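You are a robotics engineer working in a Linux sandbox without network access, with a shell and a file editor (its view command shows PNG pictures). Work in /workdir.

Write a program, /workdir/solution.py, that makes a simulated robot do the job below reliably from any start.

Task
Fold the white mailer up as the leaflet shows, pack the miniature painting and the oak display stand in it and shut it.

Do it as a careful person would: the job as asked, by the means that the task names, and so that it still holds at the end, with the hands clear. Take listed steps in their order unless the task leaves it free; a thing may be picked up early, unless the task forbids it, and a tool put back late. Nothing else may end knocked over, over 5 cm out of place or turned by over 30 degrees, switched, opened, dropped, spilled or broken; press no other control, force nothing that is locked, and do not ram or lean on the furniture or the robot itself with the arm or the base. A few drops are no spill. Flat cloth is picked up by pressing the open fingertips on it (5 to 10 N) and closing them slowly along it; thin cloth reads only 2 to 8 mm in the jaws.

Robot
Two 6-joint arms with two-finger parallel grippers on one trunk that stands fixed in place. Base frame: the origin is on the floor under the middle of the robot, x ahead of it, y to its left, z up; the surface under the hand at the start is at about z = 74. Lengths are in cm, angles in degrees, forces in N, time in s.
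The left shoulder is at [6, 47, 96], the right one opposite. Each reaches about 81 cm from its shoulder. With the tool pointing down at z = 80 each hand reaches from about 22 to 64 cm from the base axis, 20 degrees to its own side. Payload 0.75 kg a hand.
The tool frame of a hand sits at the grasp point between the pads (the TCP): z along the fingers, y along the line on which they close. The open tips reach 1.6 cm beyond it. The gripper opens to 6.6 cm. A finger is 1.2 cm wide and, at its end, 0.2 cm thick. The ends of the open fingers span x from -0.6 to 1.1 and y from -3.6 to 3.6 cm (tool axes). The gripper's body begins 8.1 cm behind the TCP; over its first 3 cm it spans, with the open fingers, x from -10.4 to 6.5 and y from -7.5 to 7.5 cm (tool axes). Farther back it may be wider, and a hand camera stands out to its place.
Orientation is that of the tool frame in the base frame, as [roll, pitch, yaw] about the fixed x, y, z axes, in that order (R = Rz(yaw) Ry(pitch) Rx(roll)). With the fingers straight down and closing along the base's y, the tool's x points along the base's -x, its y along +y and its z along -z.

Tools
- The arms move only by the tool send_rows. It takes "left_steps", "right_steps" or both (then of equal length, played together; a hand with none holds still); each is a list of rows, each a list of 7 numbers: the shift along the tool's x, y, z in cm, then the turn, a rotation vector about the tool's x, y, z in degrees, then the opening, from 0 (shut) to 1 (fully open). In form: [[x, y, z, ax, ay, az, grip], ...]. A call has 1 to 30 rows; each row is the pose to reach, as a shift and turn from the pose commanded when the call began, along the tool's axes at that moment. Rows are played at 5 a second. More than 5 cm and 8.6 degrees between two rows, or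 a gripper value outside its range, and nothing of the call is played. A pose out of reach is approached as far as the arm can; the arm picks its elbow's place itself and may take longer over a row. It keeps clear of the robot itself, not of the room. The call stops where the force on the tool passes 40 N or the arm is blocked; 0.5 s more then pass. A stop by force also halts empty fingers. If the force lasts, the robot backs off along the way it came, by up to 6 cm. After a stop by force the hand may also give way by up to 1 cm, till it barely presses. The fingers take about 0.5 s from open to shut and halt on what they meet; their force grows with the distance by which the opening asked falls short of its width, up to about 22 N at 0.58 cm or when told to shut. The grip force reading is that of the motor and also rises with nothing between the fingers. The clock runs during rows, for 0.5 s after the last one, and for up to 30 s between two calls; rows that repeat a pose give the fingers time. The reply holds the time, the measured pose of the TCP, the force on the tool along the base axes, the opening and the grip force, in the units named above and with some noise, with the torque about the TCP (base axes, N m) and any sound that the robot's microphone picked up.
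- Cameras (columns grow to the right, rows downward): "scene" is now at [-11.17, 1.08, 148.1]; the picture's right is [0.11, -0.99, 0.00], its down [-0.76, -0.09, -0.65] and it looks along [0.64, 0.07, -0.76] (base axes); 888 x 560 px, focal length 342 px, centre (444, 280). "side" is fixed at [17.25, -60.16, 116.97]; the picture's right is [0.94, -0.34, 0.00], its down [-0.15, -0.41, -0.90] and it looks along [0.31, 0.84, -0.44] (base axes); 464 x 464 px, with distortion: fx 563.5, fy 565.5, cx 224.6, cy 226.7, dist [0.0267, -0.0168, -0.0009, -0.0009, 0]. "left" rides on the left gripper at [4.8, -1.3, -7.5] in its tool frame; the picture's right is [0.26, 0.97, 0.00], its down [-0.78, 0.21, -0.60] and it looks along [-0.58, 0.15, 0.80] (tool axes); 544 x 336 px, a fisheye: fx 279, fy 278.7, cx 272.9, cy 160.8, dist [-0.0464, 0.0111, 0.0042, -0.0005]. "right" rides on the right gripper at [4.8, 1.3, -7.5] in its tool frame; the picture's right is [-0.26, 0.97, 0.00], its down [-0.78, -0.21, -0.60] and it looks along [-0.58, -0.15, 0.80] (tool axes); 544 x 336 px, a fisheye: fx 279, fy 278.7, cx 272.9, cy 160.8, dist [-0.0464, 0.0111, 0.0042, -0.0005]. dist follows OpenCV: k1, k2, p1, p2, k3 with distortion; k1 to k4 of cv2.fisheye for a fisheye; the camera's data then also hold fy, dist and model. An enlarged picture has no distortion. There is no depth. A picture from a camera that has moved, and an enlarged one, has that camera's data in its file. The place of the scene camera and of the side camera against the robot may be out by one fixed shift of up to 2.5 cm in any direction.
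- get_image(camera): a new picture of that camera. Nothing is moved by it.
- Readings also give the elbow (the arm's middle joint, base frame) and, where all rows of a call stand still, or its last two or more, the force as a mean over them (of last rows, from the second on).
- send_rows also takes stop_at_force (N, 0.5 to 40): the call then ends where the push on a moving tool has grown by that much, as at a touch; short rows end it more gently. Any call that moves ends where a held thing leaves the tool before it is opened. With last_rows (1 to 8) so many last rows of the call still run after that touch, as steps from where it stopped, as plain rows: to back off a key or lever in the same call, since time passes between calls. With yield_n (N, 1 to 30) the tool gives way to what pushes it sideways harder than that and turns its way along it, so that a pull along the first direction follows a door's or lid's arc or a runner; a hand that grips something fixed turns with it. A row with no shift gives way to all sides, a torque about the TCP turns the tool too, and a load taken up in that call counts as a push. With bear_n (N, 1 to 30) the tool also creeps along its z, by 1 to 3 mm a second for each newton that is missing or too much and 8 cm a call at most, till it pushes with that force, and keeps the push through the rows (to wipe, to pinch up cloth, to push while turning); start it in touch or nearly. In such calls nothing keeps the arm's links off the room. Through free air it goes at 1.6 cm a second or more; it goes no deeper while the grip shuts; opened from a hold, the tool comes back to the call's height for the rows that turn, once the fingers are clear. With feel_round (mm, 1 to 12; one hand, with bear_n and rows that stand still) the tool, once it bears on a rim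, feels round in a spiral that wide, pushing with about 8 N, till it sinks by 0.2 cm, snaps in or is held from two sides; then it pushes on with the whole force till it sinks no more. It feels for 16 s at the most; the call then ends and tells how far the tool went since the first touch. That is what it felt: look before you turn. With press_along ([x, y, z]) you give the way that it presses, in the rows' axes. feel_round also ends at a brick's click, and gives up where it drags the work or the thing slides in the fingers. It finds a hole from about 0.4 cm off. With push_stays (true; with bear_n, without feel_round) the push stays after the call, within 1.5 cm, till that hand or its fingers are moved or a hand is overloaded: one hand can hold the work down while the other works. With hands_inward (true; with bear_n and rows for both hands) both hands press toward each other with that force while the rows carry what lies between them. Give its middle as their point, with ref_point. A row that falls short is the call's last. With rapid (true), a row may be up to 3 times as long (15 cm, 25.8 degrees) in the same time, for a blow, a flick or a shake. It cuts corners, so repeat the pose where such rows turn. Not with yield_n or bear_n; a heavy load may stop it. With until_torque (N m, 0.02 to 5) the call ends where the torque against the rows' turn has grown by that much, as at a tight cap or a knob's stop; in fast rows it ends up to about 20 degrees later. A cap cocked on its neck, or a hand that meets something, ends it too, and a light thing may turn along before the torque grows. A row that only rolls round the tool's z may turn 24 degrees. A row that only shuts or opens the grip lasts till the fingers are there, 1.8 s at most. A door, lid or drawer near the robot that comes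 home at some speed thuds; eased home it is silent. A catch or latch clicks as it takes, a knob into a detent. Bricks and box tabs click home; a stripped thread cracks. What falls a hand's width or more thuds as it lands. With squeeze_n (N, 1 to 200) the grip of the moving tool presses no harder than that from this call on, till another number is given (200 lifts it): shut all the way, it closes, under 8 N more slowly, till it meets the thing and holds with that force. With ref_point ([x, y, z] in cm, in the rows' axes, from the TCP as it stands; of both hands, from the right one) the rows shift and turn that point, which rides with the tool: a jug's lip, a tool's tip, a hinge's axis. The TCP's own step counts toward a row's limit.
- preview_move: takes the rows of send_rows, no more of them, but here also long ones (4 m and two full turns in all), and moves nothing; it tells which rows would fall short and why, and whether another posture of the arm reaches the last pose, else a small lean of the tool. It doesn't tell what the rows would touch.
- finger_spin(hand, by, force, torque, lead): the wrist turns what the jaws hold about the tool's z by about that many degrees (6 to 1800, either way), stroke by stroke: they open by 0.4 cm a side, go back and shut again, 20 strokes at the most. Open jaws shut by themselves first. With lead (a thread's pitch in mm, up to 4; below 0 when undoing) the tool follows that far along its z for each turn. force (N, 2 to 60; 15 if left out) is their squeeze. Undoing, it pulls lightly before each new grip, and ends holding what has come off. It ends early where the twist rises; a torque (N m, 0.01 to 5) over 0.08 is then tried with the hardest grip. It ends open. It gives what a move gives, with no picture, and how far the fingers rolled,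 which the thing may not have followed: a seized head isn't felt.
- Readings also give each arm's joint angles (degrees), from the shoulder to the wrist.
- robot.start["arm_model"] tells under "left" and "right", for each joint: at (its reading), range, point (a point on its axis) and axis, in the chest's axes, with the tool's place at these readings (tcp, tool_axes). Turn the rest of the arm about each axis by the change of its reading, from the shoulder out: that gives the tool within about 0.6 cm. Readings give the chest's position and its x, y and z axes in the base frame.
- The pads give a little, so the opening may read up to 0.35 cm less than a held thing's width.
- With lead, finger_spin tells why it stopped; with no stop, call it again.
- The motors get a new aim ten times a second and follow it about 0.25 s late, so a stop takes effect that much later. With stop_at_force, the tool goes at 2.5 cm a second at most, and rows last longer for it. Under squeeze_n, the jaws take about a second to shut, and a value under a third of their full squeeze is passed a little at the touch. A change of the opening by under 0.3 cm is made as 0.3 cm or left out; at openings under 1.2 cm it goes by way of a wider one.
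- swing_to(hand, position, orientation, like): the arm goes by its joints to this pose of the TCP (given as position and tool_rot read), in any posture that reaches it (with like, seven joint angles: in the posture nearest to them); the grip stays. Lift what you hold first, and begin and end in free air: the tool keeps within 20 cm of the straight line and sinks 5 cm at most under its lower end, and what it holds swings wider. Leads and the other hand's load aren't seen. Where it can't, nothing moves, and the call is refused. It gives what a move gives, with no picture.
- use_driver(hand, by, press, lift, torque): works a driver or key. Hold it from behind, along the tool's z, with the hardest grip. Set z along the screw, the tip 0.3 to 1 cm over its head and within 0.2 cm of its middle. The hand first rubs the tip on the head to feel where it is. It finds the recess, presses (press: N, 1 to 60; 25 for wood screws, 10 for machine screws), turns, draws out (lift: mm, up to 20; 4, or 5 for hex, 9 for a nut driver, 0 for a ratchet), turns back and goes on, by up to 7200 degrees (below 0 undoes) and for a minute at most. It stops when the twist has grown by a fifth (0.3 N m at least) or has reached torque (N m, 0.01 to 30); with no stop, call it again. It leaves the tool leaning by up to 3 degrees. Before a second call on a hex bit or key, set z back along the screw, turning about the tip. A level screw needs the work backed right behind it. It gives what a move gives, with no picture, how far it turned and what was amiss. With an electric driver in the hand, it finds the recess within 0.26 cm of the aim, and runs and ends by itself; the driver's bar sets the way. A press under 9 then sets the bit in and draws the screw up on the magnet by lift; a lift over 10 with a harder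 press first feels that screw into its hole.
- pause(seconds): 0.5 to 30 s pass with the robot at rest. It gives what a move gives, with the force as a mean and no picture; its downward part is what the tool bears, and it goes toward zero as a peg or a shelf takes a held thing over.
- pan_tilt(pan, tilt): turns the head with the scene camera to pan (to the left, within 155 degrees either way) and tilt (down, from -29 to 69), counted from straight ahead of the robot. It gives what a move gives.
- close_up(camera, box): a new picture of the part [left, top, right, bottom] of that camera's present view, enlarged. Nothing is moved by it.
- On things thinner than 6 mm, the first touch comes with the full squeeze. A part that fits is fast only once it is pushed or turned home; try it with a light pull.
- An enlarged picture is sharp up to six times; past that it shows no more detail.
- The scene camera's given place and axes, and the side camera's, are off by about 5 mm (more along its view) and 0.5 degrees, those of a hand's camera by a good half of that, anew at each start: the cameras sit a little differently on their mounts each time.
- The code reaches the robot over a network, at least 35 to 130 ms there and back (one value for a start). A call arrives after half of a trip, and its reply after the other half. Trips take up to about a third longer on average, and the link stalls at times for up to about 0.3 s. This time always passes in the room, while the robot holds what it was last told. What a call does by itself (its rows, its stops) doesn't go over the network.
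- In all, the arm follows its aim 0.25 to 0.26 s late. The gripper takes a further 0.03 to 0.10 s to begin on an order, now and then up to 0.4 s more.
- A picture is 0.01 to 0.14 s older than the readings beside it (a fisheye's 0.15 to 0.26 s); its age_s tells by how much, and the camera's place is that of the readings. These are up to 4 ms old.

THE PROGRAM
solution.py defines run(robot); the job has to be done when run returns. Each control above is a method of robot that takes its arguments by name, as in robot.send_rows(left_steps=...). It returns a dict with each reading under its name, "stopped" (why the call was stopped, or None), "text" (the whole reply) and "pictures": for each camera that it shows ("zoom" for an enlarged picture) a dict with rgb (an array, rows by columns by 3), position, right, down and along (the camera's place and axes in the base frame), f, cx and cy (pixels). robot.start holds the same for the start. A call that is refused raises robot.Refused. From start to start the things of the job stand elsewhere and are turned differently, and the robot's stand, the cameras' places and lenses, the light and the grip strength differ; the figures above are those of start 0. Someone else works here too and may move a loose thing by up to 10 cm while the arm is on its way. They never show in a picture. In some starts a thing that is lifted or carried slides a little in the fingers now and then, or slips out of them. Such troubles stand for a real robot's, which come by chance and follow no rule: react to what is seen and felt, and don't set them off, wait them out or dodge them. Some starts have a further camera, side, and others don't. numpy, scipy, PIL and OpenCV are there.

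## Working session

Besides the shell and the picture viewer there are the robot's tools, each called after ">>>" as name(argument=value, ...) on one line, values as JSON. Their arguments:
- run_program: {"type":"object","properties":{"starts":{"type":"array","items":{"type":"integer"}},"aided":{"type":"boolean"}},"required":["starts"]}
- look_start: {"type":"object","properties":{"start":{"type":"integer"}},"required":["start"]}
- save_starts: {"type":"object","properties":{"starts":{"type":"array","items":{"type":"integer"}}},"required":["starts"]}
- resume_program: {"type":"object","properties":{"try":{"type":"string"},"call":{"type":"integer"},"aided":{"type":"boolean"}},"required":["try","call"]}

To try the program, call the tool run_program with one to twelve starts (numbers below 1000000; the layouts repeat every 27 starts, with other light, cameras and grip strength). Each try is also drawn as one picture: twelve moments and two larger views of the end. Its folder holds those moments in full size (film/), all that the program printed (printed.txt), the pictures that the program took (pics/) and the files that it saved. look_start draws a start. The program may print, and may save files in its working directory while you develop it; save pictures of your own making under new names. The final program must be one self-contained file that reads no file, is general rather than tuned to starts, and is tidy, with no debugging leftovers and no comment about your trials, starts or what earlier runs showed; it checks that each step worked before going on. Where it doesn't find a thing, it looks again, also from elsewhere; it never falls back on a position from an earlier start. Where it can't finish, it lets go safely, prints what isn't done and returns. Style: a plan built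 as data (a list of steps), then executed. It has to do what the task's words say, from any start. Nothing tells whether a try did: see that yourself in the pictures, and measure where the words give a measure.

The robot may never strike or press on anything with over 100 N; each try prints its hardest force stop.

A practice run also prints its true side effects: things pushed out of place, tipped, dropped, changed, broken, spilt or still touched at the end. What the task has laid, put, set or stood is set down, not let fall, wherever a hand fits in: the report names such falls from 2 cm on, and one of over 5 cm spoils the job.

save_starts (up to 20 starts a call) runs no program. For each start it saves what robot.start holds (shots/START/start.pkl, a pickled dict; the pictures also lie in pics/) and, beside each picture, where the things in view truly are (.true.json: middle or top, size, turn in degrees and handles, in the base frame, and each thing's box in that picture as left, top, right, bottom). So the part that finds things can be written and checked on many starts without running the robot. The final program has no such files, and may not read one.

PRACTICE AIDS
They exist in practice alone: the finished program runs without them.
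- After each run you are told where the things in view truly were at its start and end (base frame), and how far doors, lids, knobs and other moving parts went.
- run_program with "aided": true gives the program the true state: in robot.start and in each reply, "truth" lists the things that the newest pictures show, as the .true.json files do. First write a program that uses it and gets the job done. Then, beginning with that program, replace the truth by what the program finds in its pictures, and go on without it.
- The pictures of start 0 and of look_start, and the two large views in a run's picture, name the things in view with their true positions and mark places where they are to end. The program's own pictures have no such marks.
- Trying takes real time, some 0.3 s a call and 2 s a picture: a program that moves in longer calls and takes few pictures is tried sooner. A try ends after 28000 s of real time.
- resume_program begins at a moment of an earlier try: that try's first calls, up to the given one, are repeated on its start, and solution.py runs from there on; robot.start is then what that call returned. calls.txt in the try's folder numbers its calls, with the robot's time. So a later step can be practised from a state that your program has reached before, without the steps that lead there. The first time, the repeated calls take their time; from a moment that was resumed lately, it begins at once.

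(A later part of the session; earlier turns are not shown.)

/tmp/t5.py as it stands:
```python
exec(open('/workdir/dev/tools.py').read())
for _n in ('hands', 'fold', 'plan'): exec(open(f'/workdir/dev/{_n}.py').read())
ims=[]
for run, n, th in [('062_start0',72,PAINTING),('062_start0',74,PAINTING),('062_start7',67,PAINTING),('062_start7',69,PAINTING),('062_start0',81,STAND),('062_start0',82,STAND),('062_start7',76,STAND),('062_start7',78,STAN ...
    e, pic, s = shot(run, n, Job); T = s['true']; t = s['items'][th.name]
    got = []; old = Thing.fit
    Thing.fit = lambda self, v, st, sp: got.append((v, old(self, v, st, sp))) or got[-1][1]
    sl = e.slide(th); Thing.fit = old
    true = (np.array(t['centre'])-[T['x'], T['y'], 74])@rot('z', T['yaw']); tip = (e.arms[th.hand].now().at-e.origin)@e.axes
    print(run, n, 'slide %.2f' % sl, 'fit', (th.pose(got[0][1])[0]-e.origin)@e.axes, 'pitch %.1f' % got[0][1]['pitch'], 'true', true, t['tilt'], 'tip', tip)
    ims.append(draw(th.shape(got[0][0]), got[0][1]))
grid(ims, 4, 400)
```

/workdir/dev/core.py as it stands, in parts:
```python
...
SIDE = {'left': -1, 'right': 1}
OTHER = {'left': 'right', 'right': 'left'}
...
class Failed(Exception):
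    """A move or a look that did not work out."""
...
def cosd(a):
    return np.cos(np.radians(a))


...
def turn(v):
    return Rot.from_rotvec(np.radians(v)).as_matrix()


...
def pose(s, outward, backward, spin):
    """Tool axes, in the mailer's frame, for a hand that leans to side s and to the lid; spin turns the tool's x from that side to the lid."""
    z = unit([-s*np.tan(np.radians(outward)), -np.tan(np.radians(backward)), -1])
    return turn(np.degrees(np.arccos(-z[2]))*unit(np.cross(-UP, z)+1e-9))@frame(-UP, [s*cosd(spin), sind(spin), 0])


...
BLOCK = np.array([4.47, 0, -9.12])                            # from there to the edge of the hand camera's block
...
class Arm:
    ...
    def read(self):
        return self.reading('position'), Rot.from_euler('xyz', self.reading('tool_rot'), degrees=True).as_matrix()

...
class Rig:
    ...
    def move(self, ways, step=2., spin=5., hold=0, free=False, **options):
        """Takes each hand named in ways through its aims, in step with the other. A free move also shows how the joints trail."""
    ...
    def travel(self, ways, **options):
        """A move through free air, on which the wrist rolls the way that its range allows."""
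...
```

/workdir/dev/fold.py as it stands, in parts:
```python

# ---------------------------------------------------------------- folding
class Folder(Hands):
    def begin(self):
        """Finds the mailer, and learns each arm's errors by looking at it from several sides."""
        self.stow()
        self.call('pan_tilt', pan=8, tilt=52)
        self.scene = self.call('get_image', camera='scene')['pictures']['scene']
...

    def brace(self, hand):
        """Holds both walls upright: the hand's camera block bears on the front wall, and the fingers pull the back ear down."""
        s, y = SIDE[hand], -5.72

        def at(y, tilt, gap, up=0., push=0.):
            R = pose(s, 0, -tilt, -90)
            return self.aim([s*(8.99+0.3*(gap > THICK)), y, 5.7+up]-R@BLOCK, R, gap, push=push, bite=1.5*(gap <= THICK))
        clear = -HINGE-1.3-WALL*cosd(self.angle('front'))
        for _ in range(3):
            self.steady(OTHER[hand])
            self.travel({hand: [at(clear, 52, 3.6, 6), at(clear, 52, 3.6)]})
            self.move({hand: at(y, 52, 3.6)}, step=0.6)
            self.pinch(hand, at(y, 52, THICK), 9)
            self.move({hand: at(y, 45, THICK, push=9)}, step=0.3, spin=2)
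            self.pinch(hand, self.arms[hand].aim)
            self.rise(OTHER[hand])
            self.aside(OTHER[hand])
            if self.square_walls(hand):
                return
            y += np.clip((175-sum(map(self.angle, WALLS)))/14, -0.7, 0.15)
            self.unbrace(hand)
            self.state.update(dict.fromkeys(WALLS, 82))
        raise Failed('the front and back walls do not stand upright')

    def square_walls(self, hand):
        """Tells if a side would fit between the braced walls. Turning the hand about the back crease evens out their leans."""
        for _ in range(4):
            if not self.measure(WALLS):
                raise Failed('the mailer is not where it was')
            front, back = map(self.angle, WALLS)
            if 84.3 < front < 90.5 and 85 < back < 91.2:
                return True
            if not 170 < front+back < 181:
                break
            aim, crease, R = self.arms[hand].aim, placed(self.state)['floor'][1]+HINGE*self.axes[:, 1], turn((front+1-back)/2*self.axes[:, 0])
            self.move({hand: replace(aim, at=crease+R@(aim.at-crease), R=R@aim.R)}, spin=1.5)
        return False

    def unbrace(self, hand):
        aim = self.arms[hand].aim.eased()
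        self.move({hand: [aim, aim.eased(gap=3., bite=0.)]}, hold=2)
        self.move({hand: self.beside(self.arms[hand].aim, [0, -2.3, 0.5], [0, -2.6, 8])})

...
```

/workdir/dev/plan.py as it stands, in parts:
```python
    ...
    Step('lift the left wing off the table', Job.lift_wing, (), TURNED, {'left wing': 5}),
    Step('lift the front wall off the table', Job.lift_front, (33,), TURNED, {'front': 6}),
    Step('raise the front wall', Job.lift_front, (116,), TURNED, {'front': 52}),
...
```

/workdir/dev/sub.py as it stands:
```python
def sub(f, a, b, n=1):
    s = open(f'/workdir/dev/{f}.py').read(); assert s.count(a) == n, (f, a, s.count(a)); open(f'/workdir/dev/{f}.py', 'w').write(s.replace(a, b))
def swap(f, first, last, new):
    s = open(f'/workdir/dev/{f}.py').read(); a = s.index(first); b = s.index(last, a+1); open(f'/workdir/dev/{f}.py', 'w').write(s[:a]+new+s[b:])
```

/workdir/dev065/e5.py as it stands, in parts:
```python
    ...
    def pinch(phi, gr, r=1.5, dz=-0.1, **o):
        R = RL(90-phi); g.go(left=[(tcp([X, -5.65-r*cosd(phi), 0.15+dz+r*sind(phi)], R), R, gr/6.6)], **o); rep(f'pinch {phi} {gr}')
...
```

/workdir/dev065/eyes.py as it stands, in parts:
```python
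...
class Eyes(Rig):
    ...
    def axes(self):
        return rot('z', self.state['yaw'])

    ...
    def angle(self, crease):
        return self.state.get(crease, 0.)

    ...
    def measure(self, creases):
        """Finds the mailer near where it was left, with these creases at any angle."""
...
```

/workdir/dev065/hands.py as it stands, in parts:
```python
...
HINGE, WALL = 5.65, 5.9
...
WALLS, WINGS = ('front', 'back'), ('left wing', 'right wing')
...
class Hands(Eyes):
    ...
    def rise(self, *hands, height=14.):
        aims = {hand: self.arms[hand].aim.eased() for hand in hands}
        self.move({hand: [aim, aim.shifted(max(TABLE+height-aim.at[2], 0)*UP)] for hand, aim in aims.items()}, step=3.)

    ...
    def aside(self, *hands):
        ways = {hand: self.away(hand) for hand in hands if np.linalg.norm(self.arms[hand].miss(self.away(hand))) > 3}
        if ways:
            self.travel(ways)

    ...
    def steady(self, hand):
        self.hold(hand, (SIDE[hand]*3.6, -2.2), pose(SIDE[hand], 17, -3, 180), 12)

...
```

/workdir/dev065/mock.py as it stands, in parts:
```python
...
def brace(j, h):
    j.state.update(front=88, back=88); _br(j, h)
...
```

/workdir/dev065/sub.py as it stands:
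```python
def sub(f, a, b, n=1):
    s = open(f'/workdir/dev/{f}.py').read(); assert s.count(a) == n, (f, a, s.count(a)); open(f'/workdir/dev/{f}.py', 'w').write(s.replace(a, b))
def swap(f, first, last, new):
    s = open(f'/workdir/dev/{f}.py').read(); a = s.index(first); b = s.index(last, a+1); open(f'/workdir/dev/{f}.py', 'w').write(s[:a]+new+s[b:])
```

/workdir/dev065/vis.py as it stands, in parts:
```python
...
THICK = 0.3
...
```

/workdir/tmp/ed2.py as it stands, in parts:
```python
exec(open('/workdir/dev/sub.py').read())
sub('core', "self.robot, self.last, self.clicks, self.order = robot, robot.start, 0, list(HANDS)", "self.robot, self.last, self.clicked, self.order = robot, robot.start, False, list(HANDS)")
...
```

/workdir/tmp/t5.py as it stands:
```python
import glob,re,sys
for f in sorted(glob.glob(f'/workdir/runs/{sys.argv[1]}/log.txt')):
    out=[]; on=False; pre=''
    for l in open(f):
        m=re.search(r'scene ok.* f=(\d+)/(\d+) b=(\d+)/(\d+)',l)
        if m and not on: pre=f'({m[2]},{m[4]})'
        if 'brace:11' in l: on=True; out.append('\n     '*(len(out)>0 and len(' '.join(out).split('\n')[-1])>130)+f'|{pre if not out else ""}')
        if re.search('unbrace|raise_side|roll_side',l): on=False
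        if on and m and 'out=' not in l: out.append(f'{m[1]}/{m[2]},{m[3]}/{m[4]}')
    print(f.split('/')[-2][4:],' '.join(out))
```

```bash
cd /workdir && cat dev/dbg.py | head -120; for s in 152 58; do echo == $s; grep -n -m1 'brace:11' runs/067_start$s/log.txt; awk '/brace:11/{c++} c>=1 && c<=2' runs/067_start$s/log.txt | grep -v -e aside -e 'land:' -e 'rise:' | cut -c1-210 | head -48; done
```

```text
# ---- debugging aids (never in the final file)
import pickle, builtins, sys, traceback
say = builtins.print
def log(*a):
    with open('log.txt', 'a') as f: say(*a, file=f)
def print(*a): say(*a); log('#', *a)
np.set_printoptions(precision=2, suppress=True, linewidth=200)
def vec(v, n=2): return ','.join(f'{c:.{n}f}' for c in v)
def abbr(name): return ''.join({'left': 'L', 'right': 'R', 'front': 'f', 'back': 'b', 'ear': 'E', 'outer': 'out', 'inner': 'in', 'wing': 'W'}.get(w, w) for w in name.split())
TRUE, SHOWN, ITEMS = {}, {}, {}
def absorb(reply):
    for t in reply.get('truth', []):
        if t['name'] == 'white mailer': TRUE.update(x=t['centre'][0], y=t['centre'][1], yaw=t['yaw'], tilt=t['tilt'])
        elif 'now' in t: TRUE[t['name'][13:].replace('wall top', 'top').replace(' wall', '').replace('lid wing', 'wing').replace(' flap', '')] = t['now']
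        elif t['name'] in ('miniature painting', 'oak display stand'): ITEMS[t['name']] = t
def brief():
    out = []
    if 'x' in TRUE:
        b = np.array([TRUE['x'], TRUE['y'], TRUE['yaw']/5, TRUE['tilt']/3])
        if np.abs(b-SHOWN.get('box', 99)).max() > 0.19: SHOWN['box'] = b; out.append(f"box {TRUE['x']},{TRUE['y']},{TRUE['yaw']:.0f}"+(f" tilt{TRUE['tilt']}" if TRUE['tilt'] else ''))
    out += [f'{abbr(k)}={v:.0f}' for k, v in sorted(TRUE.items()) if k in PANELS and abs(v-SHOWN.get(k, 0)) > 1.5 and not SHOWN.update({k: v})]
    for k, t in ITEMS.items():
        b = np.array([*t['centre'], t['yaw']/10, t['tilt']/10])
        if np.abs(b-SHOWN.get(k, 999)).max() > 0.15: SHOWN[k] = b; out.append(f"{k.split()[-1]} {vec(t['centre'], 1)},{t['yaw']:.0f}"+(f" tilt{t['tilt']}" if t['tilt'] else ''))
    return ' '.join(out)
def wrap(cls, name):
    def deco(f):
        old = getattr(cls, name); setattr(cls, name, lambda self, *a, **k: f(old, self, *a, **k))
    return deco
def caller():
    f = sys._getframe(2); names = []
    while f and len(names) < 2:
        if f.f_code.co_name not in ('<lambda>', '_', 'travel', 'move', '<dictcomp>', 'run', 'carry_out'): names.append(f.f_code.co_name+(f':{f.f_lineno-f.f_code.co_firstlineno}' if not names else ''))
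        f = f.f_back
    return '<'.join(names[:1])
@wrap(Rig, 'call')
def _(old, self, control, **k):
    r = old(self, control, **k); absorb(r)
    notes = [l[:170] for l in r.get('text', '').split('\n') if 'heard' in l or 'stopped in' in l or 'out of reach' in l or 'left the tool' in l]
    if notes or r.get('stopped'): log('  !', control, notes or r['stopped'][:170])
    if r.get('pictures') and control in ('get_image', 'close_up'): self.shots = getattr(self, 'shots', 0)+1
    return r
def hands(job, names):
    out = []
    for h in names:
        a = job.arms[h]; n = a.now(); B, o = (job.axes, job.origin) if job.state else (np.eye(3), np.zeros(3))
        out.append(f"{h[0]} {vec((n.tip(a.aim.side)-o)@B)}{f' o{n.tip(-a.aim.side)[2]-o[2]:.2f}' if a.aim.side else ''} m{vec(a.miss(a.aim)@B, 1)} gap{a.gap} g{a.squeeze:.0f} F{vec(a.reading('contact_force')@B, 0)}")
    return ' | '.join(out)
@wrap(Rig, 'move')
def _(old, self, ways, **k):
    who = caller()
    try: old(self, ways, **k)
    finally: log(f"{self.last['time']:.0f}", who, hands(self, ways), brief())
@wrap(Rig, 'wait')
def _(old, self, seconds):
    old(self, seconds)
    if seconds > 1: log('  wait', brief())
LAST = {}
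@wrap(Shape, 'snap')
def _(old, self, *a):
    LAST['fit'] = f = old(self, *a); LAST['best'] = max(f.hits, LAST.get('best', 0))
    if f.hits == LAST['best']: LAST['top'] = (f.hits, f.share, [f.state.get(k, 0) for k in CAMERA])
    return f
@wrap(Eyes, 'look')
def _(old, self, camera, creases={}, *a):
    LAST['best'] = 0; ok = old(self, camera, creases, *a); hits, share, err = LAST['top']
    log(f"  look#{self.shots} {camera} {'ok' if ok else 'NO'} {hits} {share:.2f} err {vec(err)} at {vec([self.state[k] for k in PLACE])}"
        + (f" off {vec([self.state[k]-TRUE[k] for k in PLACE], 1)}" if 'x' in TRUE else ''),
        *(f"{abbr(k)}={self.state.get(k, 0):.0f}/{TRUE.get(k, np.nan):.0f}" for k in creases))
    return ok
@wrap(Eyes, 'picture')
def _(old, self, camera, *a):
    p = old(self, camera, *a)
    SHOTS[self.shots] = dict(camera=camera, state=dict(self.state), true=dict(TRUE), items=dict(ITEMS), job=snapshot(self), last={k: v for k, v in self.last.items() if k not in ('pictures', 'text', 'truth')})
    return p
@wrap(Eyes, 'touched')
def _(old, self, hand, height):
    a = self.arms[hand]; z = a.now().tip(a.aim.side)[2]; old(self, hand, height); log(f'  touched {hand} {z-TABLE:.2f} -> {a.now().tip(a.aim.side)[2]-TABLE:.2f}')
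@wrap(Job, 'slide')
def _(old, self, thing):
    v = old(self, thing); log(f'  slide#{self.shots} {v:.2f}'); return v
@wrap(Eyes, 'find_mount')
def _(old, self, hand):
    old(self, hand); log('  mount', hand, LAST['fit'].hits, self.mounts[hand][:3])
@wrap(Eyes, 'spot')
def _(old, self, thing, camera, near=None):
    st = old(self, thing, camera, near); t = ITEMS.get(thing.name)
    log(f'  spot#{self.shots} {thing.name.split()[-1]} {camera}', st and f"{vec([st[k] for k in PLACE])} {LAST['fit'].hits} {LAST['fit'].share:.2f}", t and f"true {vec(t['centre'], 1)},{t['yaw']:.0f}")
    return st
SHOTS, CKPT = {}, {}
def snapshot(job):
    return pickle.dumps(({k: v for k, v in job.__dict__.items() if k not in ('robot', 'last', 'arms', 'scene', 'load')},
                         job.scene and {k: v for k, v in job.scene.items() if k != 'rgb'},
                         {h: {k: (v.__dict__ if k == 'aim' else v) for k, v in a.__dict__.items() if k != 'rig'} for h, a in job.arms.items()}))
def restore(job, raw):
    own, scene, arms = pickle.loads(raw); job.__dict__.update(own); job.scene = scene and {**scene, 'rgb': np.zeros((560, 888, 3))}
    for h, d in arms.items(): job.arms[h].__dict__.update({**d, 'aim': Aim(**d['aim'])})
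def run(robot):
    job = Job(robot); first = 0; absorb(robot.start)
    if robot.start['time'] > 0.05:
        t = min(SAVED, key=lambda k: abs(k-robot.start['time'])); first, raw = SAVED[t]; restore(job, raw); job.shots = 0
        CKPT.update({k: v for k, v in SAVED.items() if k <= t}); log('resumed', t, robot.start['time'])
    try:
        for i, step in list(enumerate(PLAN))[first:globals().get('UNTIL')]:
            job.wait(0.5); CKPT[round(job.last['time'], 1)] = (i, snapshot(job)); pickle.dump(CKPT, open('ckpt.pkl', 'wb')); log('==', i, step.what, f"t={job.last['time']:.0f}")
            if not carry_out(job, step):
                print('Not done:', i, step.what); break
        else:
            print('All done.'); job.wait(0.5); CKPT[round(job.last['time'], 1)] = (i+1, snapshot(job))
        if job.state: job.picture('scene', None, 20)
    except Exception:
        print(traceback.format_exc()[-900:])
    finally:
        pickle.dump(SHOTS, open('shots.pkl', 'wb')); pickle.dump(CKPT, open('ckpt.pkl', 'wb'))
        log('end', ' '.join(f'{abbr(k)}={v:.0f}' for k, v in TRUE.items()))
== 152
324:742 brace:11 r 9.18,4.16,3.65 m0.1,0.1,-0.0 gap3.56 g0 F11,-7,7 f=88
742 brace:11 r 9.18,4.16,3.65 m0.1,0.1,-0.0 gap3.56 g0 F11,-7,7 f=88
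743 grip:2 r 9.03,4.30,3.64 m-0.0,-0.1,-0.0 gap1.46 g0 F6,-3,5 f=90 RbE=84
747 brace:13 r 8.99,3.54,2.39 m0.0,0.4,0.0 gap0.25 g12 F11,-12,13 b=87 f=86 RbE=93
749 grip:2 r 8.99,3.51,1.99 m-0.0,0.4,0.4 gap0.22 g18 F13,-12,18 box 38.1,3.9,-88 b=92
  look#54 scene ok 213 0.75 err 0.03,-0.00,0.00,0.01,-0.00,-0.09 at 37.74,4.36,-87.52 off -0.5,0.4,-0.5 f=84/84 b=93/92 lid=0/-0
759 square_walls:11 r 9.13,3.21,1.98 m0.0,0.4,0.6 gap0.22 g18 F2,-5,1 RbE=91
  look#55 scene ok 233 0.80 err 0.02,0.00,-0.00,0.01,-0.00,-0.06 at 37.76,4.36,-87.44 off -0.4,0.4,-0.4 f=86/86 b=93/92 lid=-0/-0
762 square_walls:11 r 9.15,3.39,2.06 m0.0,0.3,0.6 gap0.22 g18 F0,-1,0 box 38.4,4.0,-87 tilt2
  look#56 scene ok 242 0.81 err 0.00,0.00,-0.00,0.00,-0.00,-0.02 at 38.09,4.32,-88.05 off -0.4,0.4,-0.0 f=86/86 b=92/91 lid=-0/-0
764 square_walls:11 r 9.17,3.30,2.05 m-0.1,0.3,0.7 gap0.22 g18 F5,-5,3 box 38.6,3.9,-88 b=90 f=83
  look#57 scene ok 236 0.77 err 0.01,-0.00,-0.00,0.01,-0.00,-0.02 at 38.16,4.30,-88.12 off -0.4,0.4,-0.1 f=83/83 b=91/90 lid=-0/-0
766 square_walls:11 r 9.09,3.34,2.16 m-0.0,0.3,0.7 gap0.22 g19 F10,-10,8 b=87
768 unbrace:2 r 9.28,3.73,2.31 m-0.2,-0.1,0.6 gap3.02 g0 F-8,5,-4 b=82 RbE=80
770 unbrace:3 r 8.93,1.05,10.65 m0.1,0.0,0.2 gap3.02 g0 F1,1,-8 
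774 hold:4 l -3.56,-2.08,9.12 m-0.0,-0.1,-0.1 gap0.0 g18 F-12,-9,3 
  look#58 left ok 53 0.84 err -0.11,0.20,0.10,-0.12,-0.32,-0.30 at 38.26,4.14,-87.90 off -0.3,0.2,0.1
  touched left 0.46 -> 0.46
779 hold:7 l -3.61,-2.07,0.41 m0.0,-0.1,-0.1 gap0.0 g17 F-12,-10,20 
782 brace:10 r 9.40,1.47,3.66 m-0.1,-0.1,-0.1 gap3.42 g0 F11,-5,6 
783 brace:11 r 9.20,4.29,3.61 m0.1,-0.0,-0.0 gap3.42 g0 F12,-9,7 f=92
785 grip:2 r 8.88,4.38,3.63 m0.1,-0.1,-0.0 gap1.62 g0 F10,-5,6 
788 brace:13 r 8.96,4.03,2.45 m0.0,-0.1,-0.0 gap0.28 g9 F13,-10,14 box 38.6,3.9,-87 b=92 RbE=91
790 grip:2 r 8.98,4.02,2.38 m0.0,-0.1,0.0 gap0.22 g16 F-7,6,4 
  look#59 scene ok 240 0.83 err 0.00,0.00,0.00,0.00,-0.00,-0.02 at 38.22,4.30,-87.66 off -0.4,0.4,-0.7 f=91/91 b=93/92 lid=-1/-0
800 unbrace:2 r 9.22,3.89,2.40 m-0.1,0.1,0.0 gap3.02 g0 F4,-1,-0 box 38.9,3.9,-86 b=82 f=87 RbE=80
802 unbrace:3 r 9.20,1.33,10.05 m-0.0,0.0,0.4 gap3.02 g0 F1,1,-9 f=83
806 hold:4 l -3.57,-2.21,9.03 m-0.0,0.0,-0.0 gap0.0 g24 F-13,-9,3 
  look#60 left ok 48 0.74 err -0.27,0.21,0.10,-0.04,-0.19,-1.15 at 38.45,4.15,-86.79 off -0.5,0.2,-0.8
  touched left 0.47 -> 0.47
811 hold:7 l -3.52,-2.20,0.40 m-0.1,0.0,-0.1 gap0.0 g23 F-13,-10,20 
814 brace:10 r 9.35,1.39,3.61 m-0.1,-0.1,0.0 gap3.61 g0 F12,-6,7 
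== 58
337:739 brace:11 r 9.23,4.09,3.74 m0.1,0.1,-0.1 gap3.58 g0 F13,-9,7 f=91
739 brace:11 r 9.23,4.09,3.74 m0.1,0.1,-0.1 gap3.58 g0 F13,-9,7 f=91
740 grip:2 r 9.01,4.21,3.62 m-0.0,0.0,-0.0 gap1.51 g0 F9,-5,4 
744 brace:13 r 9.01,3.71,2.30 m-0.0,0.2,0.1 gap0.28 g8 F14,-11,10 b=82 RbE=92
746 grip:2 r 9.04,3.69,2.27 m-0.1,0.2,0.1 gap0.2 g20 F-10,3,2 
  look#56 scene ok 236 0.81 err -0.02,0.02,-0.01,-0.00,0.00,0.02 at 37.50,3.97,-89.53 off 0.2,0.2,-0.5 f=90/90 b=83/82 lid=-1/-1
756 square_walls:11 r 9.25,3.74,2.28 m-0.1,-0.1,-0.0 gap0.22 g20 F-4,3,17 box 37.3,3.8,-90
  look#57 scene ok 232 0.78 err -0.03,0.03,-0.01,-0.00,0.00,-0.04 at 37.56,3.96,-89.65 off 0.3,0.2,0.3 f=90/90 b=83/82 lid=-1/-1
758 square_walls:11 r 9.27,3.99,2.55 m-0.1,-0.6,-0.5 gap0.22 g20 F-5,8,18 b=77
  look#58 scene ok 230 0.75 err -0.03,0.06,-0.00,0.00,-0.00,-0.25 at 37.60,3.95,-89.37 off 0.3,0.1,0.6 f=92/92 b=78/77 lid=-1/-1
761 unbrace:2 r 9.10,3.45,2.33 m0.1,-0.1,-0.2 gap3.02 g0 F-2,1,-2 box 37.5,3.7,-90 f=88 RbE=84 RfE=82
763 unbrace:3 r 9.34,0.70,9.90 m-0.2,0.0,0.2 gap3.02 g0 F-4,3,-9 f=84
767 hold:4 l -3.59,-2.02,8.93 m-0.0,-0.2,0.1 gap0.0 g20 F-11,-7,3 
  look#59 left NO 34 0.51 err -0.26,0.22,-0.06,0.15,-0.01,-0.37 at 37.60,3.95,-89.37 off 0.1,0.2,0.6
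  look#60 scene ok 110 0.46 err -0.32,0.00,0.03,0.03,-0.01,-0.10 at 37.92,3.94,-89.24 off 0.4,0.2,0.8
  touched left 0.44 -> 0.45
772 hold:7 l -3.47,-2.13,0.42 m-0.1,-0.1,-0.1 gap0.0 g19 F-4,-3,20 
775 brace:10 r 9.29,1.49,3.69 m-0.0,-0.1,-0.1 gap3.61 g0 F13,-7,6 
776 brace:11 r 9.05,4.07,3.63 m0.2,0.3,-0.0 gap3.61 g0 F15,-13,9 box 37.6,3.7,-89 f=92
778 grip:2 r 8.89,4.31,3.64 m0.1,0.1,-0.0 gap1.88 g0 F9,-8,8 box 37.7,3.8,-88
781 brace:13 r 9.03,3.94,2.21 m-0.0,0.1,0.2 gap0.28 g6 F12,-10,10 b=89 RbE=92
783 grip:2 r 9.04,3.92,2.19 m-0.0,0.1,0.2 gap0.2 g20 F4,-3,2 
  look#61 scene ok 236 0.81 err -0.03,0.00,-0.00,0.01,0.00,0.04 at 38.09,4.03,-88.17 off 0.2,0.2,-0.2 f=92/92 b=90/89 lid=-1/-1
793 unbrace:2 r 9.14,3.81,2.38 m0.0,-0.1,0.0 gap3.0 g0 F-1,0,-1 box 38.3,3.8,-87 b=80 f=87 RbE=84
795 unbrace:3 r 9.23,1.33,10.31 m-0.1,-0.2,0.1 gap3.0 g0 F4,0,-9 f=84
799 hold:4 l -3.62,-2.16,9.04 m0.0,-0.0,-0.0 gap0.0 g23 F-10,-8,3 
  look#62 left ok 37 0.54 err -0.40,0.69,0.14,0.14,0.29,-1.18 at 38.38,3.63,-87.33 off 0.1,-0.2,-0.3
  touched left 0.43 -> 0.44
804 hold:7 l -3.40,-2.22,0.42 m-0.2,0.0,-0.1 gap0.0 g24 F-8,-7,19 
806 brace:10 r 9.30,1.45,3.62 m-0.0,-0.0,-0.0 gap3.7 g0 F12,-8,7 
```

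```bash
cd /workdir && rm -rf dev067 && cp -r dev dev067 && python3 - <<'E'
exec(open('dev/sub.py').read())
swap('fold','    def brace(self, hand):','    def unbrace', '''    def brace(self, hand):
        """Holds both walls upright: the hand's camera block bears on the front wall, and the fingers pull the back ear down."""
        s, y = SIDE[hand], -5.72

        def at(y, tilt, gap, up=0., push=0.):
            R = pose(s, 0, -tilt, -90)
            return self.aim([s*(8.99+0.3*(gap > THICK)), y, 5.7+up]-R@BLOCK, R, gap, push=push, bite=1.5*(gap <= THICK))
        for _ in range(3):
            clear, tilt = -HINGE-1.3-WALL*cosd(self.angle('front')), 45.5+PULL*max(86-self.angle('back'), 0)
            self.steady(OTHER[hand])
            self.travel({hand: [at(clear, tilt, 3.6, 6), at(clear, tilt, 3.6)]})
            self.move({hand: at(y, tilt, 3.6)}, step=0.6)
            self.pinch(hand, at(y, tilt, THICK), 9)
            self.move({hand: at(y, 45.5, THICK, push=4)}, step=0.3, spin=2)
            self.pinch(hand, self.arms[hand].aim)
            self.rise(OTHER[hand])
            self.aside(OTHER[hand])
            if self.square_walls(hand):
                return
            y += np.clip(0.1*(87.4-self.angle('front')+TRADE*(88.7-self.angle('back'))), -0.6, 0.6)
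            self.unbrace(hand)
            self.state.update(dict.fromkeys(WALLS, 82))
        raise Failed('the front and back walls do not stand upright')

    def square_walls(self, hand):
        """Tells if a side would fit between the braced walls. Tilting the hand about its camera block evens out their leans."""
        for _ in range(7):
            if not self.measure(WALLS):
                raise Failed('the mailer is not where it was')
            front, back = map(self.angle, WALLS)
            if 84.3 < front < 90.5 and 85.6 < back < 91.2:
                return True
            more = (88.7-back-TRADE*(87.4-front))/(1+TRADE**2)
            if abs(more) < 1:
                break
            aim, R = self.arms[hand].aim, turn(-PULL*more*self.axes[:, 0])
            block = aim.at+aim.R@BLOCK
            self.move({hand: replace(aim, at=block+R@(aim.at-block), R=R@aim.R)}, spin=1.5)
        return False

''')
sub('fold','''# ---------------------------------------------------------------- folding
''','''# ---------------------------------------------------------------- folding
PULL = 0.41                                                   # degrees that a bracing hand tilts by, for each degree of the back wall
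TRADE = 0.6                                                   # degrees that the front wall then gives way by


''')
sub('plan',"Job.lift_front, (33,)","Job.lift_front, (53,)")
E
sed -i "s/'brace:11' in l/'brace:11' in l/" tmp/t5.py; sh dev/mk.sh dev && timeout 550 python3 dev/mock.py 4 14 16 | tail -20
```

```text
start 4 step 14 t=715: hands 1.9 @rise:2
start 4 step 16 t=767: hands 2.3 @roll_side:11
```

>>> run_program(starts=[27,152,181,58,59,88,8,200,213,241,274,305], aided=true)

```text
start 27: the program ran to its end; ended at 1373 s after 707 calls; force stops 0; side effects: none; picture: runs/068_start27/film.png
truly, at the start (base frame, cm): white mailer middle [28.0, 10.6, 74.1], turned -113.0 degrees; miniature painting middle [29.4, 47.2, 74.9], turned 117.0 degrees; white mailer inside top [28.4, 10.4, 74.3], turned -113.0 degrees; oak display stand middle [42.0, -13.7, 74.8], turned 179.0 degrees; white mailer right back ear middle [31.4, -3.3, 74.1], turned to 0.0 degrees (shut 90.0, open 0.0); white mailer right outer wall middle [23.3, -0.7, 74.1], turned to -0.0 degrees (shut 90.0, open 0.0); white mailer right wall top middle [22.0, -3.8, 74.1], turned to 0.0 degrees (shut 90.0, open 0.0); white mailer right inner wall middle [20.7, -6.7, 74.1], turned to 0.0 degrees (shut 90.0, open 0.0); white mailer back wall middle [36.0, 7.3, 74.1], turned to -0.0 degrees (shut 90.0, open 0.0); white mailer right lid wing middle [39.8, -5.6, 74.1], turned to 0.0 degrees (shut 90.0, open 0.0); white mailer right front ear middle [15.8, 3.3, 74.1], turned to -0.0 degrees (shut 90.0, open 0.0); white mailer lid middle [43.8, 4.0, 74.1], turned to -0.0 degrees (shut 90.0, open 0.0); white mailer front wall middle [20.1, 13.9, 74.1], turned to 0.0 degrees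 (shut 90.0, open 0.0); white mailer left inner wall middle [35.3, 27.9, 74.1], turned to 0.0 degrees (shut 90.0, open 0.0); white mailer left wall top middle [34.1, 25.0, 74.1], turned to 0.0 degrees (shut 90.0, open 0.0); white mailer left back ear middle [40.3, 17.9, 74.1], turned to 0.0 degrees (shut 90.0, open 0.0)
truly, at the end (base frame, cm): white mailer middle [38.4, 4.7, 74.1], turned -92.0 degrees; miniature painting middle [38.9, 7.6, 75.2], turned -2.0 degrees; white mailer inside top [38.8, 4.6, 74.3], turned -92.0 degrees; oak display stand middle [39.3, 1.6, 75.1], turned 178.0 degrees; white mailer left wall top middle [38.7, 13.7, 80.1], turned to 79.8 degrees (shut 90.0, open 0.0); white mailer left outer wall middle [38.7, 14.0, 77.1], turned to 89.6 degrees (shut 90.0, open 0.0); white mailer left front ear middle [35.5, 13.8, 77.0], turned to 89.5 degrees (shut 90.0, open 0.0); white mailer left inner wall middle [38.7, 13.3, 77.3], turned to 99.4 degrees (shut 90.0, open 0.0); white mailer left lid wing middle [38.7, 12.7, 77.7], turned to 93.1 degrees (shut 90.0, open 0.0); white mailer left back ear middle [41.8, 13.6, 76.9], turned to 89.5 degrees (shut 90.0, open 0.0); white mailer right wall top middle [38.0, -4.4, 80.1], turned to 80.9 degrees (shut 90.0, open 0.0); white mailer right outer wall middle [38.0, -4.7, 77.1], turned to 89.6 degrees (shut 90.0, open 0.0); white mailer right front ear middle [34.9, -4.2, 77.0], turned to 89.5 degrees (shut 90.0, open 0.0); white mailer right inner wall middle [38.1, -4.0, 77.3], turned to 98.4 degrees (shut 90.0, open 0.0); white mailer right back ear middle [41.2, -4.5, 76.9], turned to 89.5 degrees (shut 90.0, open 0.0); white mailer right lid wing middle [38.2, -3.3, 77.7], turned to 97.4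 degrees (shut 90.0, open 0.0)
truly, parts that move: white mailer right back ear turns from 90 (shut) to 0 (open) degrees: 0 at the start, -1.2 to 139.3 on the way, 89.5 at the end; white mailer right outer wall turns from 90 (shut) to 0 (open) degrees: -0 at the start, -0 to 90.4 on the way, 89.6 at the end; white mailer right wall top turns from 90 (shut) to 0 (open) degrees: 0 at the start, -0.1 to 98.1 on the way, 80.9 at the end; white mailer right inner wall turns from 90 (shut) to 0 (open) degrees: 0 at the start, 0 to 108.5 on the way, 98.4 at the end; white mailer back wall turns from 90 (shut) to 0 (open) degrees: -0 at the start, -0 to 138.5 on the way, 91 at the end; white mailer right lid wing turns from 90 (shut) to 0 (open) degrees: 0 at the start, 0 to 162.5 on the way, 97.4 at the end; white mailer right front ear turns from 90 (shut) to 0 (open) degrees: -0 at the start, -6.9 to 144.6 on the way, 89.5 at the end; white mailer lid turns from 90 (shut) to 0 (open) degrees: -0 at the start, -2.4 to 91.4 on the way, 91.4 at the end
Try 1 to lift the front wall off the table: the front is at 2 degrees
Try 1 to raise the front wall: the front is at 51 degrees
All done.

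start 152: the program ran to its end; ended at 1362 s after 694 calls; force stops 0; side effects: none; picture: runs/068_start152/film.png
truly, at the start (base frame, cm): white mailer middle [29.1, 8.7, 74.1], turned -112.0 degrees; miniature painting middle [42.1, 37.2, 74.9], turned -59.0 degrees; white mailer inside top [29.5, 8.6, 74.3], turned -112.0 degrees; oak display stand middle [39.0, -20.9, 74.8], turned -100.0 degrees; white mailer left inner wall middle [36.0, 26.2, 74.1], turned to 0.0 degrees (shut 90.0, open 0.0); white mailer right back ear middle [32.8, -5.1, 74.1], turned to 0.0 degrees (shut 90.0, open 0.0); white mailer right wall top middle [23.4, -5.8, 74.1], turned to 0.0 degrees (shut 90.0, open 0.0); white mailer right outer wall middle [24.6, -2.7, 74.1], turned to -0.0 degrees (shut 90.0, open 0.0); white mailer left wall top middle [34.8, 23.2, 74.1], turned to 0.0 degrees (shut 90.0, open 0.0); white mailer right inner wall middle [22.2, -8.8, 74.1], turned to 0.0 degrees (shut 90.0, open 0.0); white mailer left outer wall middle [33.6, 20.2, 74.1], turned to -0.0 degrees (shut 90.0, open 0.0); white mailer right lid wing middle [41.2, -7.2, 74.1], turned to 0.0 degrees (shut 90.0, open 0.0); white mailer left front ear middle [25.4, 22.5, 74.1], turned to -0.0 degrees (shut 90.0, open 0.0); white mailer right front ear middle [17.0, 1.2, 74.1], turned to -0.0 degrees (shut 90.0, open 0.0); white mailer back wall middle [37.1, 5.6, 74.1], turned to -0.0 degrees (shut 90.0, open 0.0); white mailer left back ear middle [41.2, 16.3, 74.1], turned to 0.0 degrees (shut 90.0, open 0.0)
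truly, at the end (base frame, cm): white mailer middle [38.0, 4.8, 74.1], turned -88.0 degrees; miniature painting middle [38.3, 7.8, 75.2], turned -178.0 degrees; white mailer inside top [38.4, 4.8, 74.3], turned -88.0 degrees; oak display stand middle [39.2, 1.8, 75.1], turned -179.0 degrees; white mailer left wall top middle [37.6, 13.8, 80.1], turned to 79.6 degrees (shut 90.0, open 0.0); white mailer left outer wall middle [37.6, 14.1, 77.1], turned to 89.6 degrees (shut 90.0, open 0.0); white mailer left inner wall middle [37.6, 13.4, 77.3], turned to 99.6 degrees (shut 90.0, open 0.0); white mailer left front ear middle [34.4, 13.7, 77.0], turned to 89.5 degrees (shut 90.0, open 0.0); white mailer left back ear middle [40.7, 13.9, 76.9], turned to 89.5 degrees (shut 90.0, open 0.0); white mailer left lid wing middle [37.7, 12.7, 77.7], turned to 97.1 degrees (shut 90.0, open 0.0); white mailer right wall top middle [38.3, -4.2, 80.1], turned to 81.3 degrees (shut 90.0, open 0.0); white mailer right outer wall middle [38.3, -4.6, 77.1], turned to 89.6 degrees (shut 90.0, open 0.0); white mailer right front ear middle [35.1, -4.4, 77.0], turned to 89.5 degrees (shut 90.0, open 0.0); white mailer right inner wall middle [38.3, -3.9, 77.3], turned to 97.9 degrees (shut 90.0, open 0.0); paint rag middle [48.6, -54.8, 92.3], its own corners [[48.4, -56.4, 91.4], [41.9, -64.9, 91.1], [35.6, -48.9, 91.6], [59.3, -46.1, 91.3]], 49% lying open; white mailer right lid wing middle [38.3, -3.2, 77.7], turned to 96.4 degrees (shut 90.0, open 0.0)
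truly, parts that move: white mailer left inner wall turns from 90 (shut) to 0 (open) degrees: 0 at the start, 0 to 109.6 on the way, 99.6 at the end; white mailer right back ear turns from 90 (shut) to 0 (open) degrees: 0 at the start, -1.3 to 135.7 on the way, 89.5 at the end; white mailer right wall top turns from 90 (shut) to 0 (open) degrees: 0 at the start, 0 to 98.3 on the way, 81.3 at the end; white mailer right outer wall turns from 90 (shut) to 0 (open) degrees: -0 at the start, -0.1 to 90.4 on the way, 89.6 at the end; white mailer left wall top turns from 90 (shut) to 0 (open) degrees: 0 at the start, -0.1 to 96.1 on the way, 79.6 at the end; white mailer right inner wall turns from 90 (shut) to 0 (open) degrees: 0 at the start, 0 to 109.4 on the way, 97.9 at the end; white mailer left outer wall turns from 90 (shut) to 0 (open) degrees: -0 at the start, -0.1 to 90.4 on the way, 89.6 at the end; white mailer right lid wing turns from 90 (shut) to 0 (open) degrees: 0 at the start, 0 to 161 on the way, 96.4 at the end
Try 1 to move the stand clear of the folding: the oak display stand is not where it was
All done.

start 181: the program ran to its end; ended at 1401 s after 747 calls; force stops 0; side effects: none; picture: runs/068_start181/film.png
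truly, at the start (base frame, cm): white mailer middle [32.3, 6.8, 74.1], turned -110.0 degrees; miniature painting middle [52.6, 30.0, 74.9], turned 148.0 degrees; white mailer inside top [32.6, 6.7, 74.3], turned -110.0 degrees; oak display stand middle [33.9, -21.3, 74.8], turned -28.0 degrees; white mailer left inner wall middle [38.7, 24.5, 74.1], turned to 0.0 degrees (shut 90.0, open 0.0); white mailer left wall top middle [37.6, 21.4, 74.1], turned to 0.0 degrees (shut 90.0, open 0.0); white mailer right outer wall middle [28.1, -4.8, 74.1], turned to -0.0 degrees (shut 90.0, open 0.0); white mailer right wall top middle [27.0, -7.9, 74.1], turned to 0.0 degrees (shut 90.0, open 0.0); white mailer left outer wall middle [36.4, 18.4, 74.1], turned to -0.0 degrees (shut 90.0, open 0.0); white mailer right inner wall middle [25.9, -10.9, 74.1], turned to 0.0 degrees (shut 90.0, open 0.0); white mailer right back ear middle [36.3, -6.9, 74.1], turned to 0.0 degrees (shut 90.0, open 0.0); white mailer right front ear middle [20.4, -1.1, 74.1], turned to -0.0 degrees (shut 90.0, open 0.0); white mailer left back ear middle [44.1, 14.7, 74.1], turned to 0.0 degrees (shut 90.0, open 0.0); white mailer left front ear middle [28.2, 20.5, 74.1], turned to -0.0 degrees (shut 90.0, open 0.0); white mailer back wall middle [40.4, 3.9, 74.1], turned to -0.0 degrees (shut 90.0, open 0.0); white mailer front wall middle [24.2, 9.7, 74.1], turned to 0.0 degrees (shut 90.0, open 0.0)
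truly, at the end (base frame, cm): white mailer middle [37.3, 4.3, 74.1], turned -90.0 degrees; miniature painting middle [37.7, 7.3, 75.2], turned 0.0 degrees; white mailer inside top [37.7, 4.3, 74.3], turned -90.0 degrees; oak display stand middle [38.0, 1.1, 75.1], turned 0.0 degrees; white mailer left wall top middle [37.3, 13.3, 80.1], turned to 80.0 degrees (shut 90.0, open 0.0); white mailer left outer wall middle [37.3, 13.6, 77.1], turned to 89.6 degrees (shut 90.0, open 0.0); white mailer left front ear middle [34.1, 13.3, 77.0], turned to 89.5 degrees (shut 90.0, open 0.0); white mailer left inner wall middle [37.3, 12.9, 77.3], turned to 99.2 degrees (shut 90.0, open 0.0); white mailer left lid wing middle [37.4, 12.3, 77.7], turned to 95.9 degrees (shut 90.0, open 0.0); white mailer left back ear middle [40.4, 13.3, 76.9], turned to 89.5 degrees (shut 90.0, open 0.0); white mailer right wall top middle [37.4, -4.7, 80.1], turned to 79.9 degrees (shut 90.0, open 0.0); white mailer right outer wall middle [37.4, -5.1, 77.1], turned to 89.6 degrees (shut 90.0, open 0.0); white mailer right front ear middle [34.2, -4.7, 77.0], turned to 89.5 degrees (shut 90.0, open 0.0); white mailer right inner wall middle [37.4, -4.3, 77.3], turned to 99.3 degrees (shut 90.0, open 0.0); white mailer right back ear middle [40.5, -4.7, 76.9], turned to 89.5 degrees (shut 90.0, open 0.0); white mailer right lid wing middle [37.4, -3.7, 77.7], turned to 94.8 degrees (shut 90.0, open 0.0)
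truly, parts that move: white mailer left inner wall turns from 90 (shut) to 0 (open) degrees: 0 at the start, 0 to 109.6 on the way, 99.2 at the end; white mailer left wall top turns from 90 (shut) to 0 (open) degrees: 0 at the start, -0.4 to 96.1 on the way, 80 at the end; white mailer right outer wall turns from 90 (shut) to 0 (open) degrees: -0 at the start, -0 to 90.4 on the way, 89.6 at the end; white mailer right wall top turns from 90 (shut) to 0 (open) degrees: 0 at the start, -0.1 to 98.1 on the way, 79.9 at the end; white mailer left outer wall turns from 90 (shut) to 0 (open) degrees: -0 at the start, -0.1 to 90.5 on the way, 89.6 at the end; white mailer right inner wall turns from 90 (shut) to 0 (open) degrees: 0 at the start, -0.1 to 107.8 on the way, 99.3 at the end; white mailer right back ear turns from 90 (shut) to 0 (open) degrees: 0 at the start, -1.3 to 137 on the way, 89.5 at the end; white mailer right front ear turns from 90 (shut) to 0 (open) degrees: -0 at the start, -6.7 to 145 on the way, 89.5 at the end
Try 1 to raise the back wall: a pose is out of reach
Try 2 to raise the back wall: a pose is out of reach
Try 3 to raise the back wall: a pose is out of reach
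All done.

start 58: the program ran to its end; ended at 1371 s after 717 calls; force stops 0; side effects: none; picture: runs/068_start58/film.png
truly, at the start (base frame, cm): white mailer middle [36.2, 12.9, 74.1], turned -126.0 degrees; miniature painting middle [35.5, 42.6, 74.9], turned -35.0 degrees; white mailer inside top [36.5, 12.7, 74.3], turned -126.0 degrees; oak display stand middle [43.8, -13.6, 74.8], turned -30.0 degrees; white mailer left front ear middle [36.0, 27.2, 74.1], turned to -0.0 degrees (shut 90.0, open 0.0); white mailer left outer wall middle [43.4, 22.9, 74.1], turned to -0.0 degrees (shut 90.0, open 0.0); white mailer left wall top middle [45.3, 25.6, 74.1], turned to 0.0 degrees (shut 90.0, open 0.0); white mailer front wall middle [29.2, 17.9, 74.1], turned to 0.0 degrees (shut 90.0, open 0.0); white mailer left inner wall middle [47.2, 28.2, 74.1], turned to 0.0 degrees (shut 90.0, open 0.0); white mailer left back ear middle [49.8, 17.3, 74.1], turned to 0.0 degrees (shut 90.0, open 0.0); white mailer right wall top middle [27.1, 0.2, 74.1], turned to 0.0 degrees (shut 90.0, open 0.0); white mailer right inner wall middle [25.2, -2.4, 74.1], turned to 0.0 degrees (shut 90.0, open 0.0); white mailer right outer wall middle [29.0, 2.9, 74.1], turned to -0.0 degrees (shut 90.0, open 0.0); white mailer right back ear middle [36.4, -1.4, 74.1], turned to 0.0 degrees (shut 90.0, open 0.0); white mailer back wall middle [43.2, 7.9, 74.1], turned to -0.0 degrees (shut 90.0, open 0.0); white mailer right front ear middle [22.6, 8.5, 74.1], turned to -0.0 degrees (shut 90.0, open 0.0)
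truly, at the end (base frame, cm): white mailer middle [37.1, 4.0, 74.1], turned -91.0 degrees; miniature painting middle [37.5, 6.8, 75.2], turned 179.0 degrees; white mailer inside top [37.5, 4.0, 74.3], turned -91.0 degrees; oak display stand middle [38.0, 0.7, 75.1], turned -1.0 degrees; white mailer left wall top middle [37.2, 13.0, 80.1], turned to 79.7 degrees (shut 90.0, open 0.0); white mailer left outer wall middle [37.2, 13.3, 77.1], turned to 89.6 degrees (shut 90.0, open 0.0); white mailer left front ear middle [34.0, 13.0, 77.0], turned to 89.5 degrees (shut 90.0, open 0.0); white mailer left inner wall middle [37.2, 12.6, 77.3], turned to 99.4 degrees (shut 90.0, open 0.0); white mailer left lid wing middle [37.2, 11.9, 77.7], turned to 96.6 degrees (shut 90.0, open 0.0); white mailer left back ear middle [40.3, 12.9, 76.9], turned to 89.5 degrees (shut 90.0, open 0.0); white mailer right wall top middle [37.0, -5.1, 80.1], turned to 79.8 degrees (shut 90.0, open 0.0); white mailer right outer wall middle [36.9, -5.4, 77.1], turned to 89.6 degrees (shut 90.0, open 0.0); white mailer right front ear middle [33.8, -5.0, 77.0], turned to 89.5 degrees (shut 90.0, open 0.0); white mailer right inner wall middle [37.0, -4.7, 77.3], turned to 99.4 degrees (shut 90.0, open 0.0); white mailer right back ear middle [40.1, -5.1, 76.9], turned to 89.5 degrees (shut 90.0, open 0.0); white mailer right lid wing middle [37.0, -4.1, 77.7], turned to 94.2 degrees (shut 90.0, open 0.0)
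truly, parts that move: white mailer left front ear turns from 90 (shut) to 0 (open) degrees: -0 at the start, -5.9 to 142.9 on the way, 89.5 at the end; white mailer left outer wall turns from 90 (shut) to 0 (open) degrees: -0 at the start, -0 to 90.4 on the way, 89.6 at the end; white mailer left wall top turns from 90 (shut) to 0 (open) degrees: 0 at the start, -0.1 to 98.1 on the way, 79.7 at the end; white mailer front wall turns from 90 (shut) to 0 (open) degrees: 0 at the start, 0 to 138.9 on the way, 89.3 at the end; white mailer left inner wall turns from 90 (shut) to 0 (open) degrees: 0 at the start, 0 to 109.9 on the way, 99.4 at the end; white mailer left back ear turns from 90 (shut) to 0 (open) degrees: 0 at the start, -3.2 to 139.5 on the way, 89.5 at the end; white mailer right wall top turns from 90 (shut) to 0 (open) degrees: 0 at the start, 0 to 98.4 on the way, 79.8 at the end; white mailer right inner wall turns from 90 (shut) to 0 (open) degrees: 0 at the start, 0 to 109.3 on the way, 99.4 at the end
Try 1 to pack the stand: the oak display stand is not where it was
All done.

start 59: the program ran to its end; ended at 1349 s after 689 calls; force stops 0; side effects: none; picture: runs/068_start59/film.png
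truly, at the start (base frame, cm): white mailer middle [32.6, 15.1, 74.1], turned -57.0 degrees; miniature painting middle [25.9, 46.8, 74.9], turned 76.0 degrees; white mailer inside top [32.9, 15.3, 74.3], turned -57.0 degrees; oak display stand middle [40.2, -23.5, 74.8], turned 154.0 degrees; white mailer right front ear middle [31.6, 0.8, 74.1], turned to -0.0 degrees (shut 90.0, open 0.0); white mailer left lid wing middle [41.4, 33.0, 74.1], turned to 0.0 degrees (shut 90.0, open 0.0); white mailer right outer wall middle [39.2, 4.7, 74.1], turned to -0.0 degrees (shut 90.0, open 0.0); white mailer right wall top middle [41.0, 2.0, 74.1], turned to 0.0 degrees (shut 90.0, open 0.0); white mailer front wall middle [25.4, 10.5, 74.1], turned to 0.0 degrees (shut 90.0, open 0.0); white mailer right inner wall middle [42.7, -0.8, 74.1], turned to 0.0 degrees (shut 90.0, open 0.0); white mailer left back ear middle [33.5, 29.3, 74.1], turned to 0.0 degrees (shut 90.0, open 0.0); white mailer tuck flap middle [53.8, 28.6, 74.1], turned to -0.0 degrees (shut 90.0, open 0.0); white mailer lid middle [47.0, 24.3, 74.1], turned to -0.0 degrees (shut 90.0, open 0.0); white mailer right back ear middle [45.9, 10.0, 74.1], turned to 0.0 degrees (shut 90.0, open 0.0); white mailer left inner wall middle [22.5, 30.9, 74.1], turned to 0.0 degrees (shut 90.0, open 0.0); white mailer left wall top middle [24.2, 28.2, 74.1], turned to 0.0 degrees (shut 90.0, open 0.0)
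truly, at the end (base frame, cm): white mailer middle [37.0, 3.6, 74.1], turned -91.0 degrees; miniature painting middle [37.5, 6.4, 75.2], turned -1.0 degrees; white mailer inside top [37.4, 3.6, 74.3], turned -91.0 degrees; oak display stand middle [38.0, 0.3, 75.1], turned -3.0 degrees; white mailer left wall top middle [37.2, 12.6, 80.1], turned to 79.3 degrees (shut 90.0, open 0.0); white mailer left outer wall middle [37.2, 12.9, 77.1], turned to 89.6 degrees (shut 90.0, open 0.0); white mailer left front ear middle [34.0, 12.6, 77.0], turned to 89.5 degrees (shut 90.0, open 0.0); white mailer left inner wall middle [37.2, 12.2, 77.3], turned to 99.9 degrees (shut 90.0, open 0.0); white mailer left lid wing middle [37.2, 11.5, 77.7], turned to 96.0 degrees (shut 90.0, open 0.0); white mailer left back ear middle [40.3, 12.5, 76.9], turned to 89.5 degrees (shut 90.0, open 0.0); white mailer right wall top middle [36.9, -5.4, 80.1], turned to 81.5 degrees (shut 90.0, open 0.0); white mailer right outer wall middle [36.9, -5.8, 77.1], turned to 89.6 degrees (shut 90.0, open 0.0); white mailer right front ear middle [33.7, -5.4, 77.0], turned to 89.5 degrees (shut 90.0, open 0.0); white mailer right inner wall middle [36.9, -5.1, 77.3], turned to 97.7 degrees (shut 90.0, open 0.0); white mailer right back ear middle [40.0, -5.5, 76.9], turned to 89.5 degrees (shut 90.0, open 0.0); white mailer right lid wing middle [37.0, -4.4, 77.7], turned to 94.7 degrees (shut 90.0, open 0.0)
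truly, parts that move: white mailer right front ear turns from 90 (shut) to 0 (open) degrees: -0 at the start, -6.7 to 151.1 on the way, 89.5 at the end; white mailer left lid wing turns from 90 (shut) to 0 (open) degrees: 0 at the start, -22.8 to 160.3 on the way, 96 at the end; white mailer right outer wall turns from 90 (shut) to 0 (open) degrees: -0 at the start, -0 to 90.4 on the way, 89.6 at the end; white mailer right wall top turns from 90 (shut) to 0 (open) degrees: 0 at the start, -0.1 to 98 on the way, 81.5 at the end; white mailer front wall turns from 90 (shut) to 0 (open) degrees: 0 at the start, 0 to 139.5 on the way, 89.4 at the end; white mailer right inner wall turns from 90 (shut) to 0 (open) degrees: 0 at the start, 0 to 107.4 on the way, 97.7 at the end; white mailer left back ear turns from 90 (shut) to 0 (open) degrees: 0 at the start, -6.7 to 137.9 on the way, 89.5 at the end; white mailer tuck flap turns from 90 (shut) to 0 (open) degrees: -0 at the start, -0.6 to 112.7 on the way, 88.2 at the end
All done.

start 88: the program ran to its end; ended at 1376 s after 705 calls; force stops 0; side effects: none; picture: runs/068_start88/film.png
truly, at the start (base frame, cm): white mailer middle [30.6, 14.0, 74.1], turned -124.0 degrees; miniature painting middle [28.4, 43.5, 74.9], turned 88.0 degrees; white mailer inside top [30.9, 13.8, 74.3], turned -124.0 degrees; oak display stand middle [35.8, -17.9, 74.8], turned 41.0 degrees; white mailer right back ear middle [31.2, -0.2, 74.1], turned to 0.0 degrees (shut 90.0, open 0.0); white mailer right outer wall middle [23.7, 3.8, 74.1], turned to -0.0 degrees (shut 90.0, open 0.0); white mailer right wall top middle [21.9, 1.1, 74.1], turned to 0.0 degrees (shut 90.0, open 0.0); white mailer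 right inner wall middle [20.1, -1.6, 74.1], turned to 0.0 degrees (shut 90.0, open 0.0); white mailer right lid wing middle [39.0, -4.2, 74.1], turned to 0.0 degrees (shut 90.0, open 0.0); white mailer back wall middle [37.7, 9.2, 74.1], turned to -0.0 degrees (shut 90.0, open 0.0); white mailer right front ear middle [17.1, 9.2, 74.1], turned to -0.0 degrees (shut 90.0, open 0.0); white mailer lid middle [44.7, 4.5, 74.1], turned to -0.0 degrees (shut 90.0, open 0.0); white mailer left front ear middle [30.0, 28.3, 74.1], turned to -0.0 degrees (shut 90.0, open 0.0); white mailer left inner wall middle [41.1, 29.6, 74.1], turned to 0.0 degrees (shut 90.0, open 0.0); white mailer left wall top middle [39.3, 26.9, 74.1], turned to 0.0 degrees (shut 90.0, open 0.0); white mailer front wall middle [23.5, 18.8, 74.1], turned to 0.0 degrees (shut 90.0, open 0.0)
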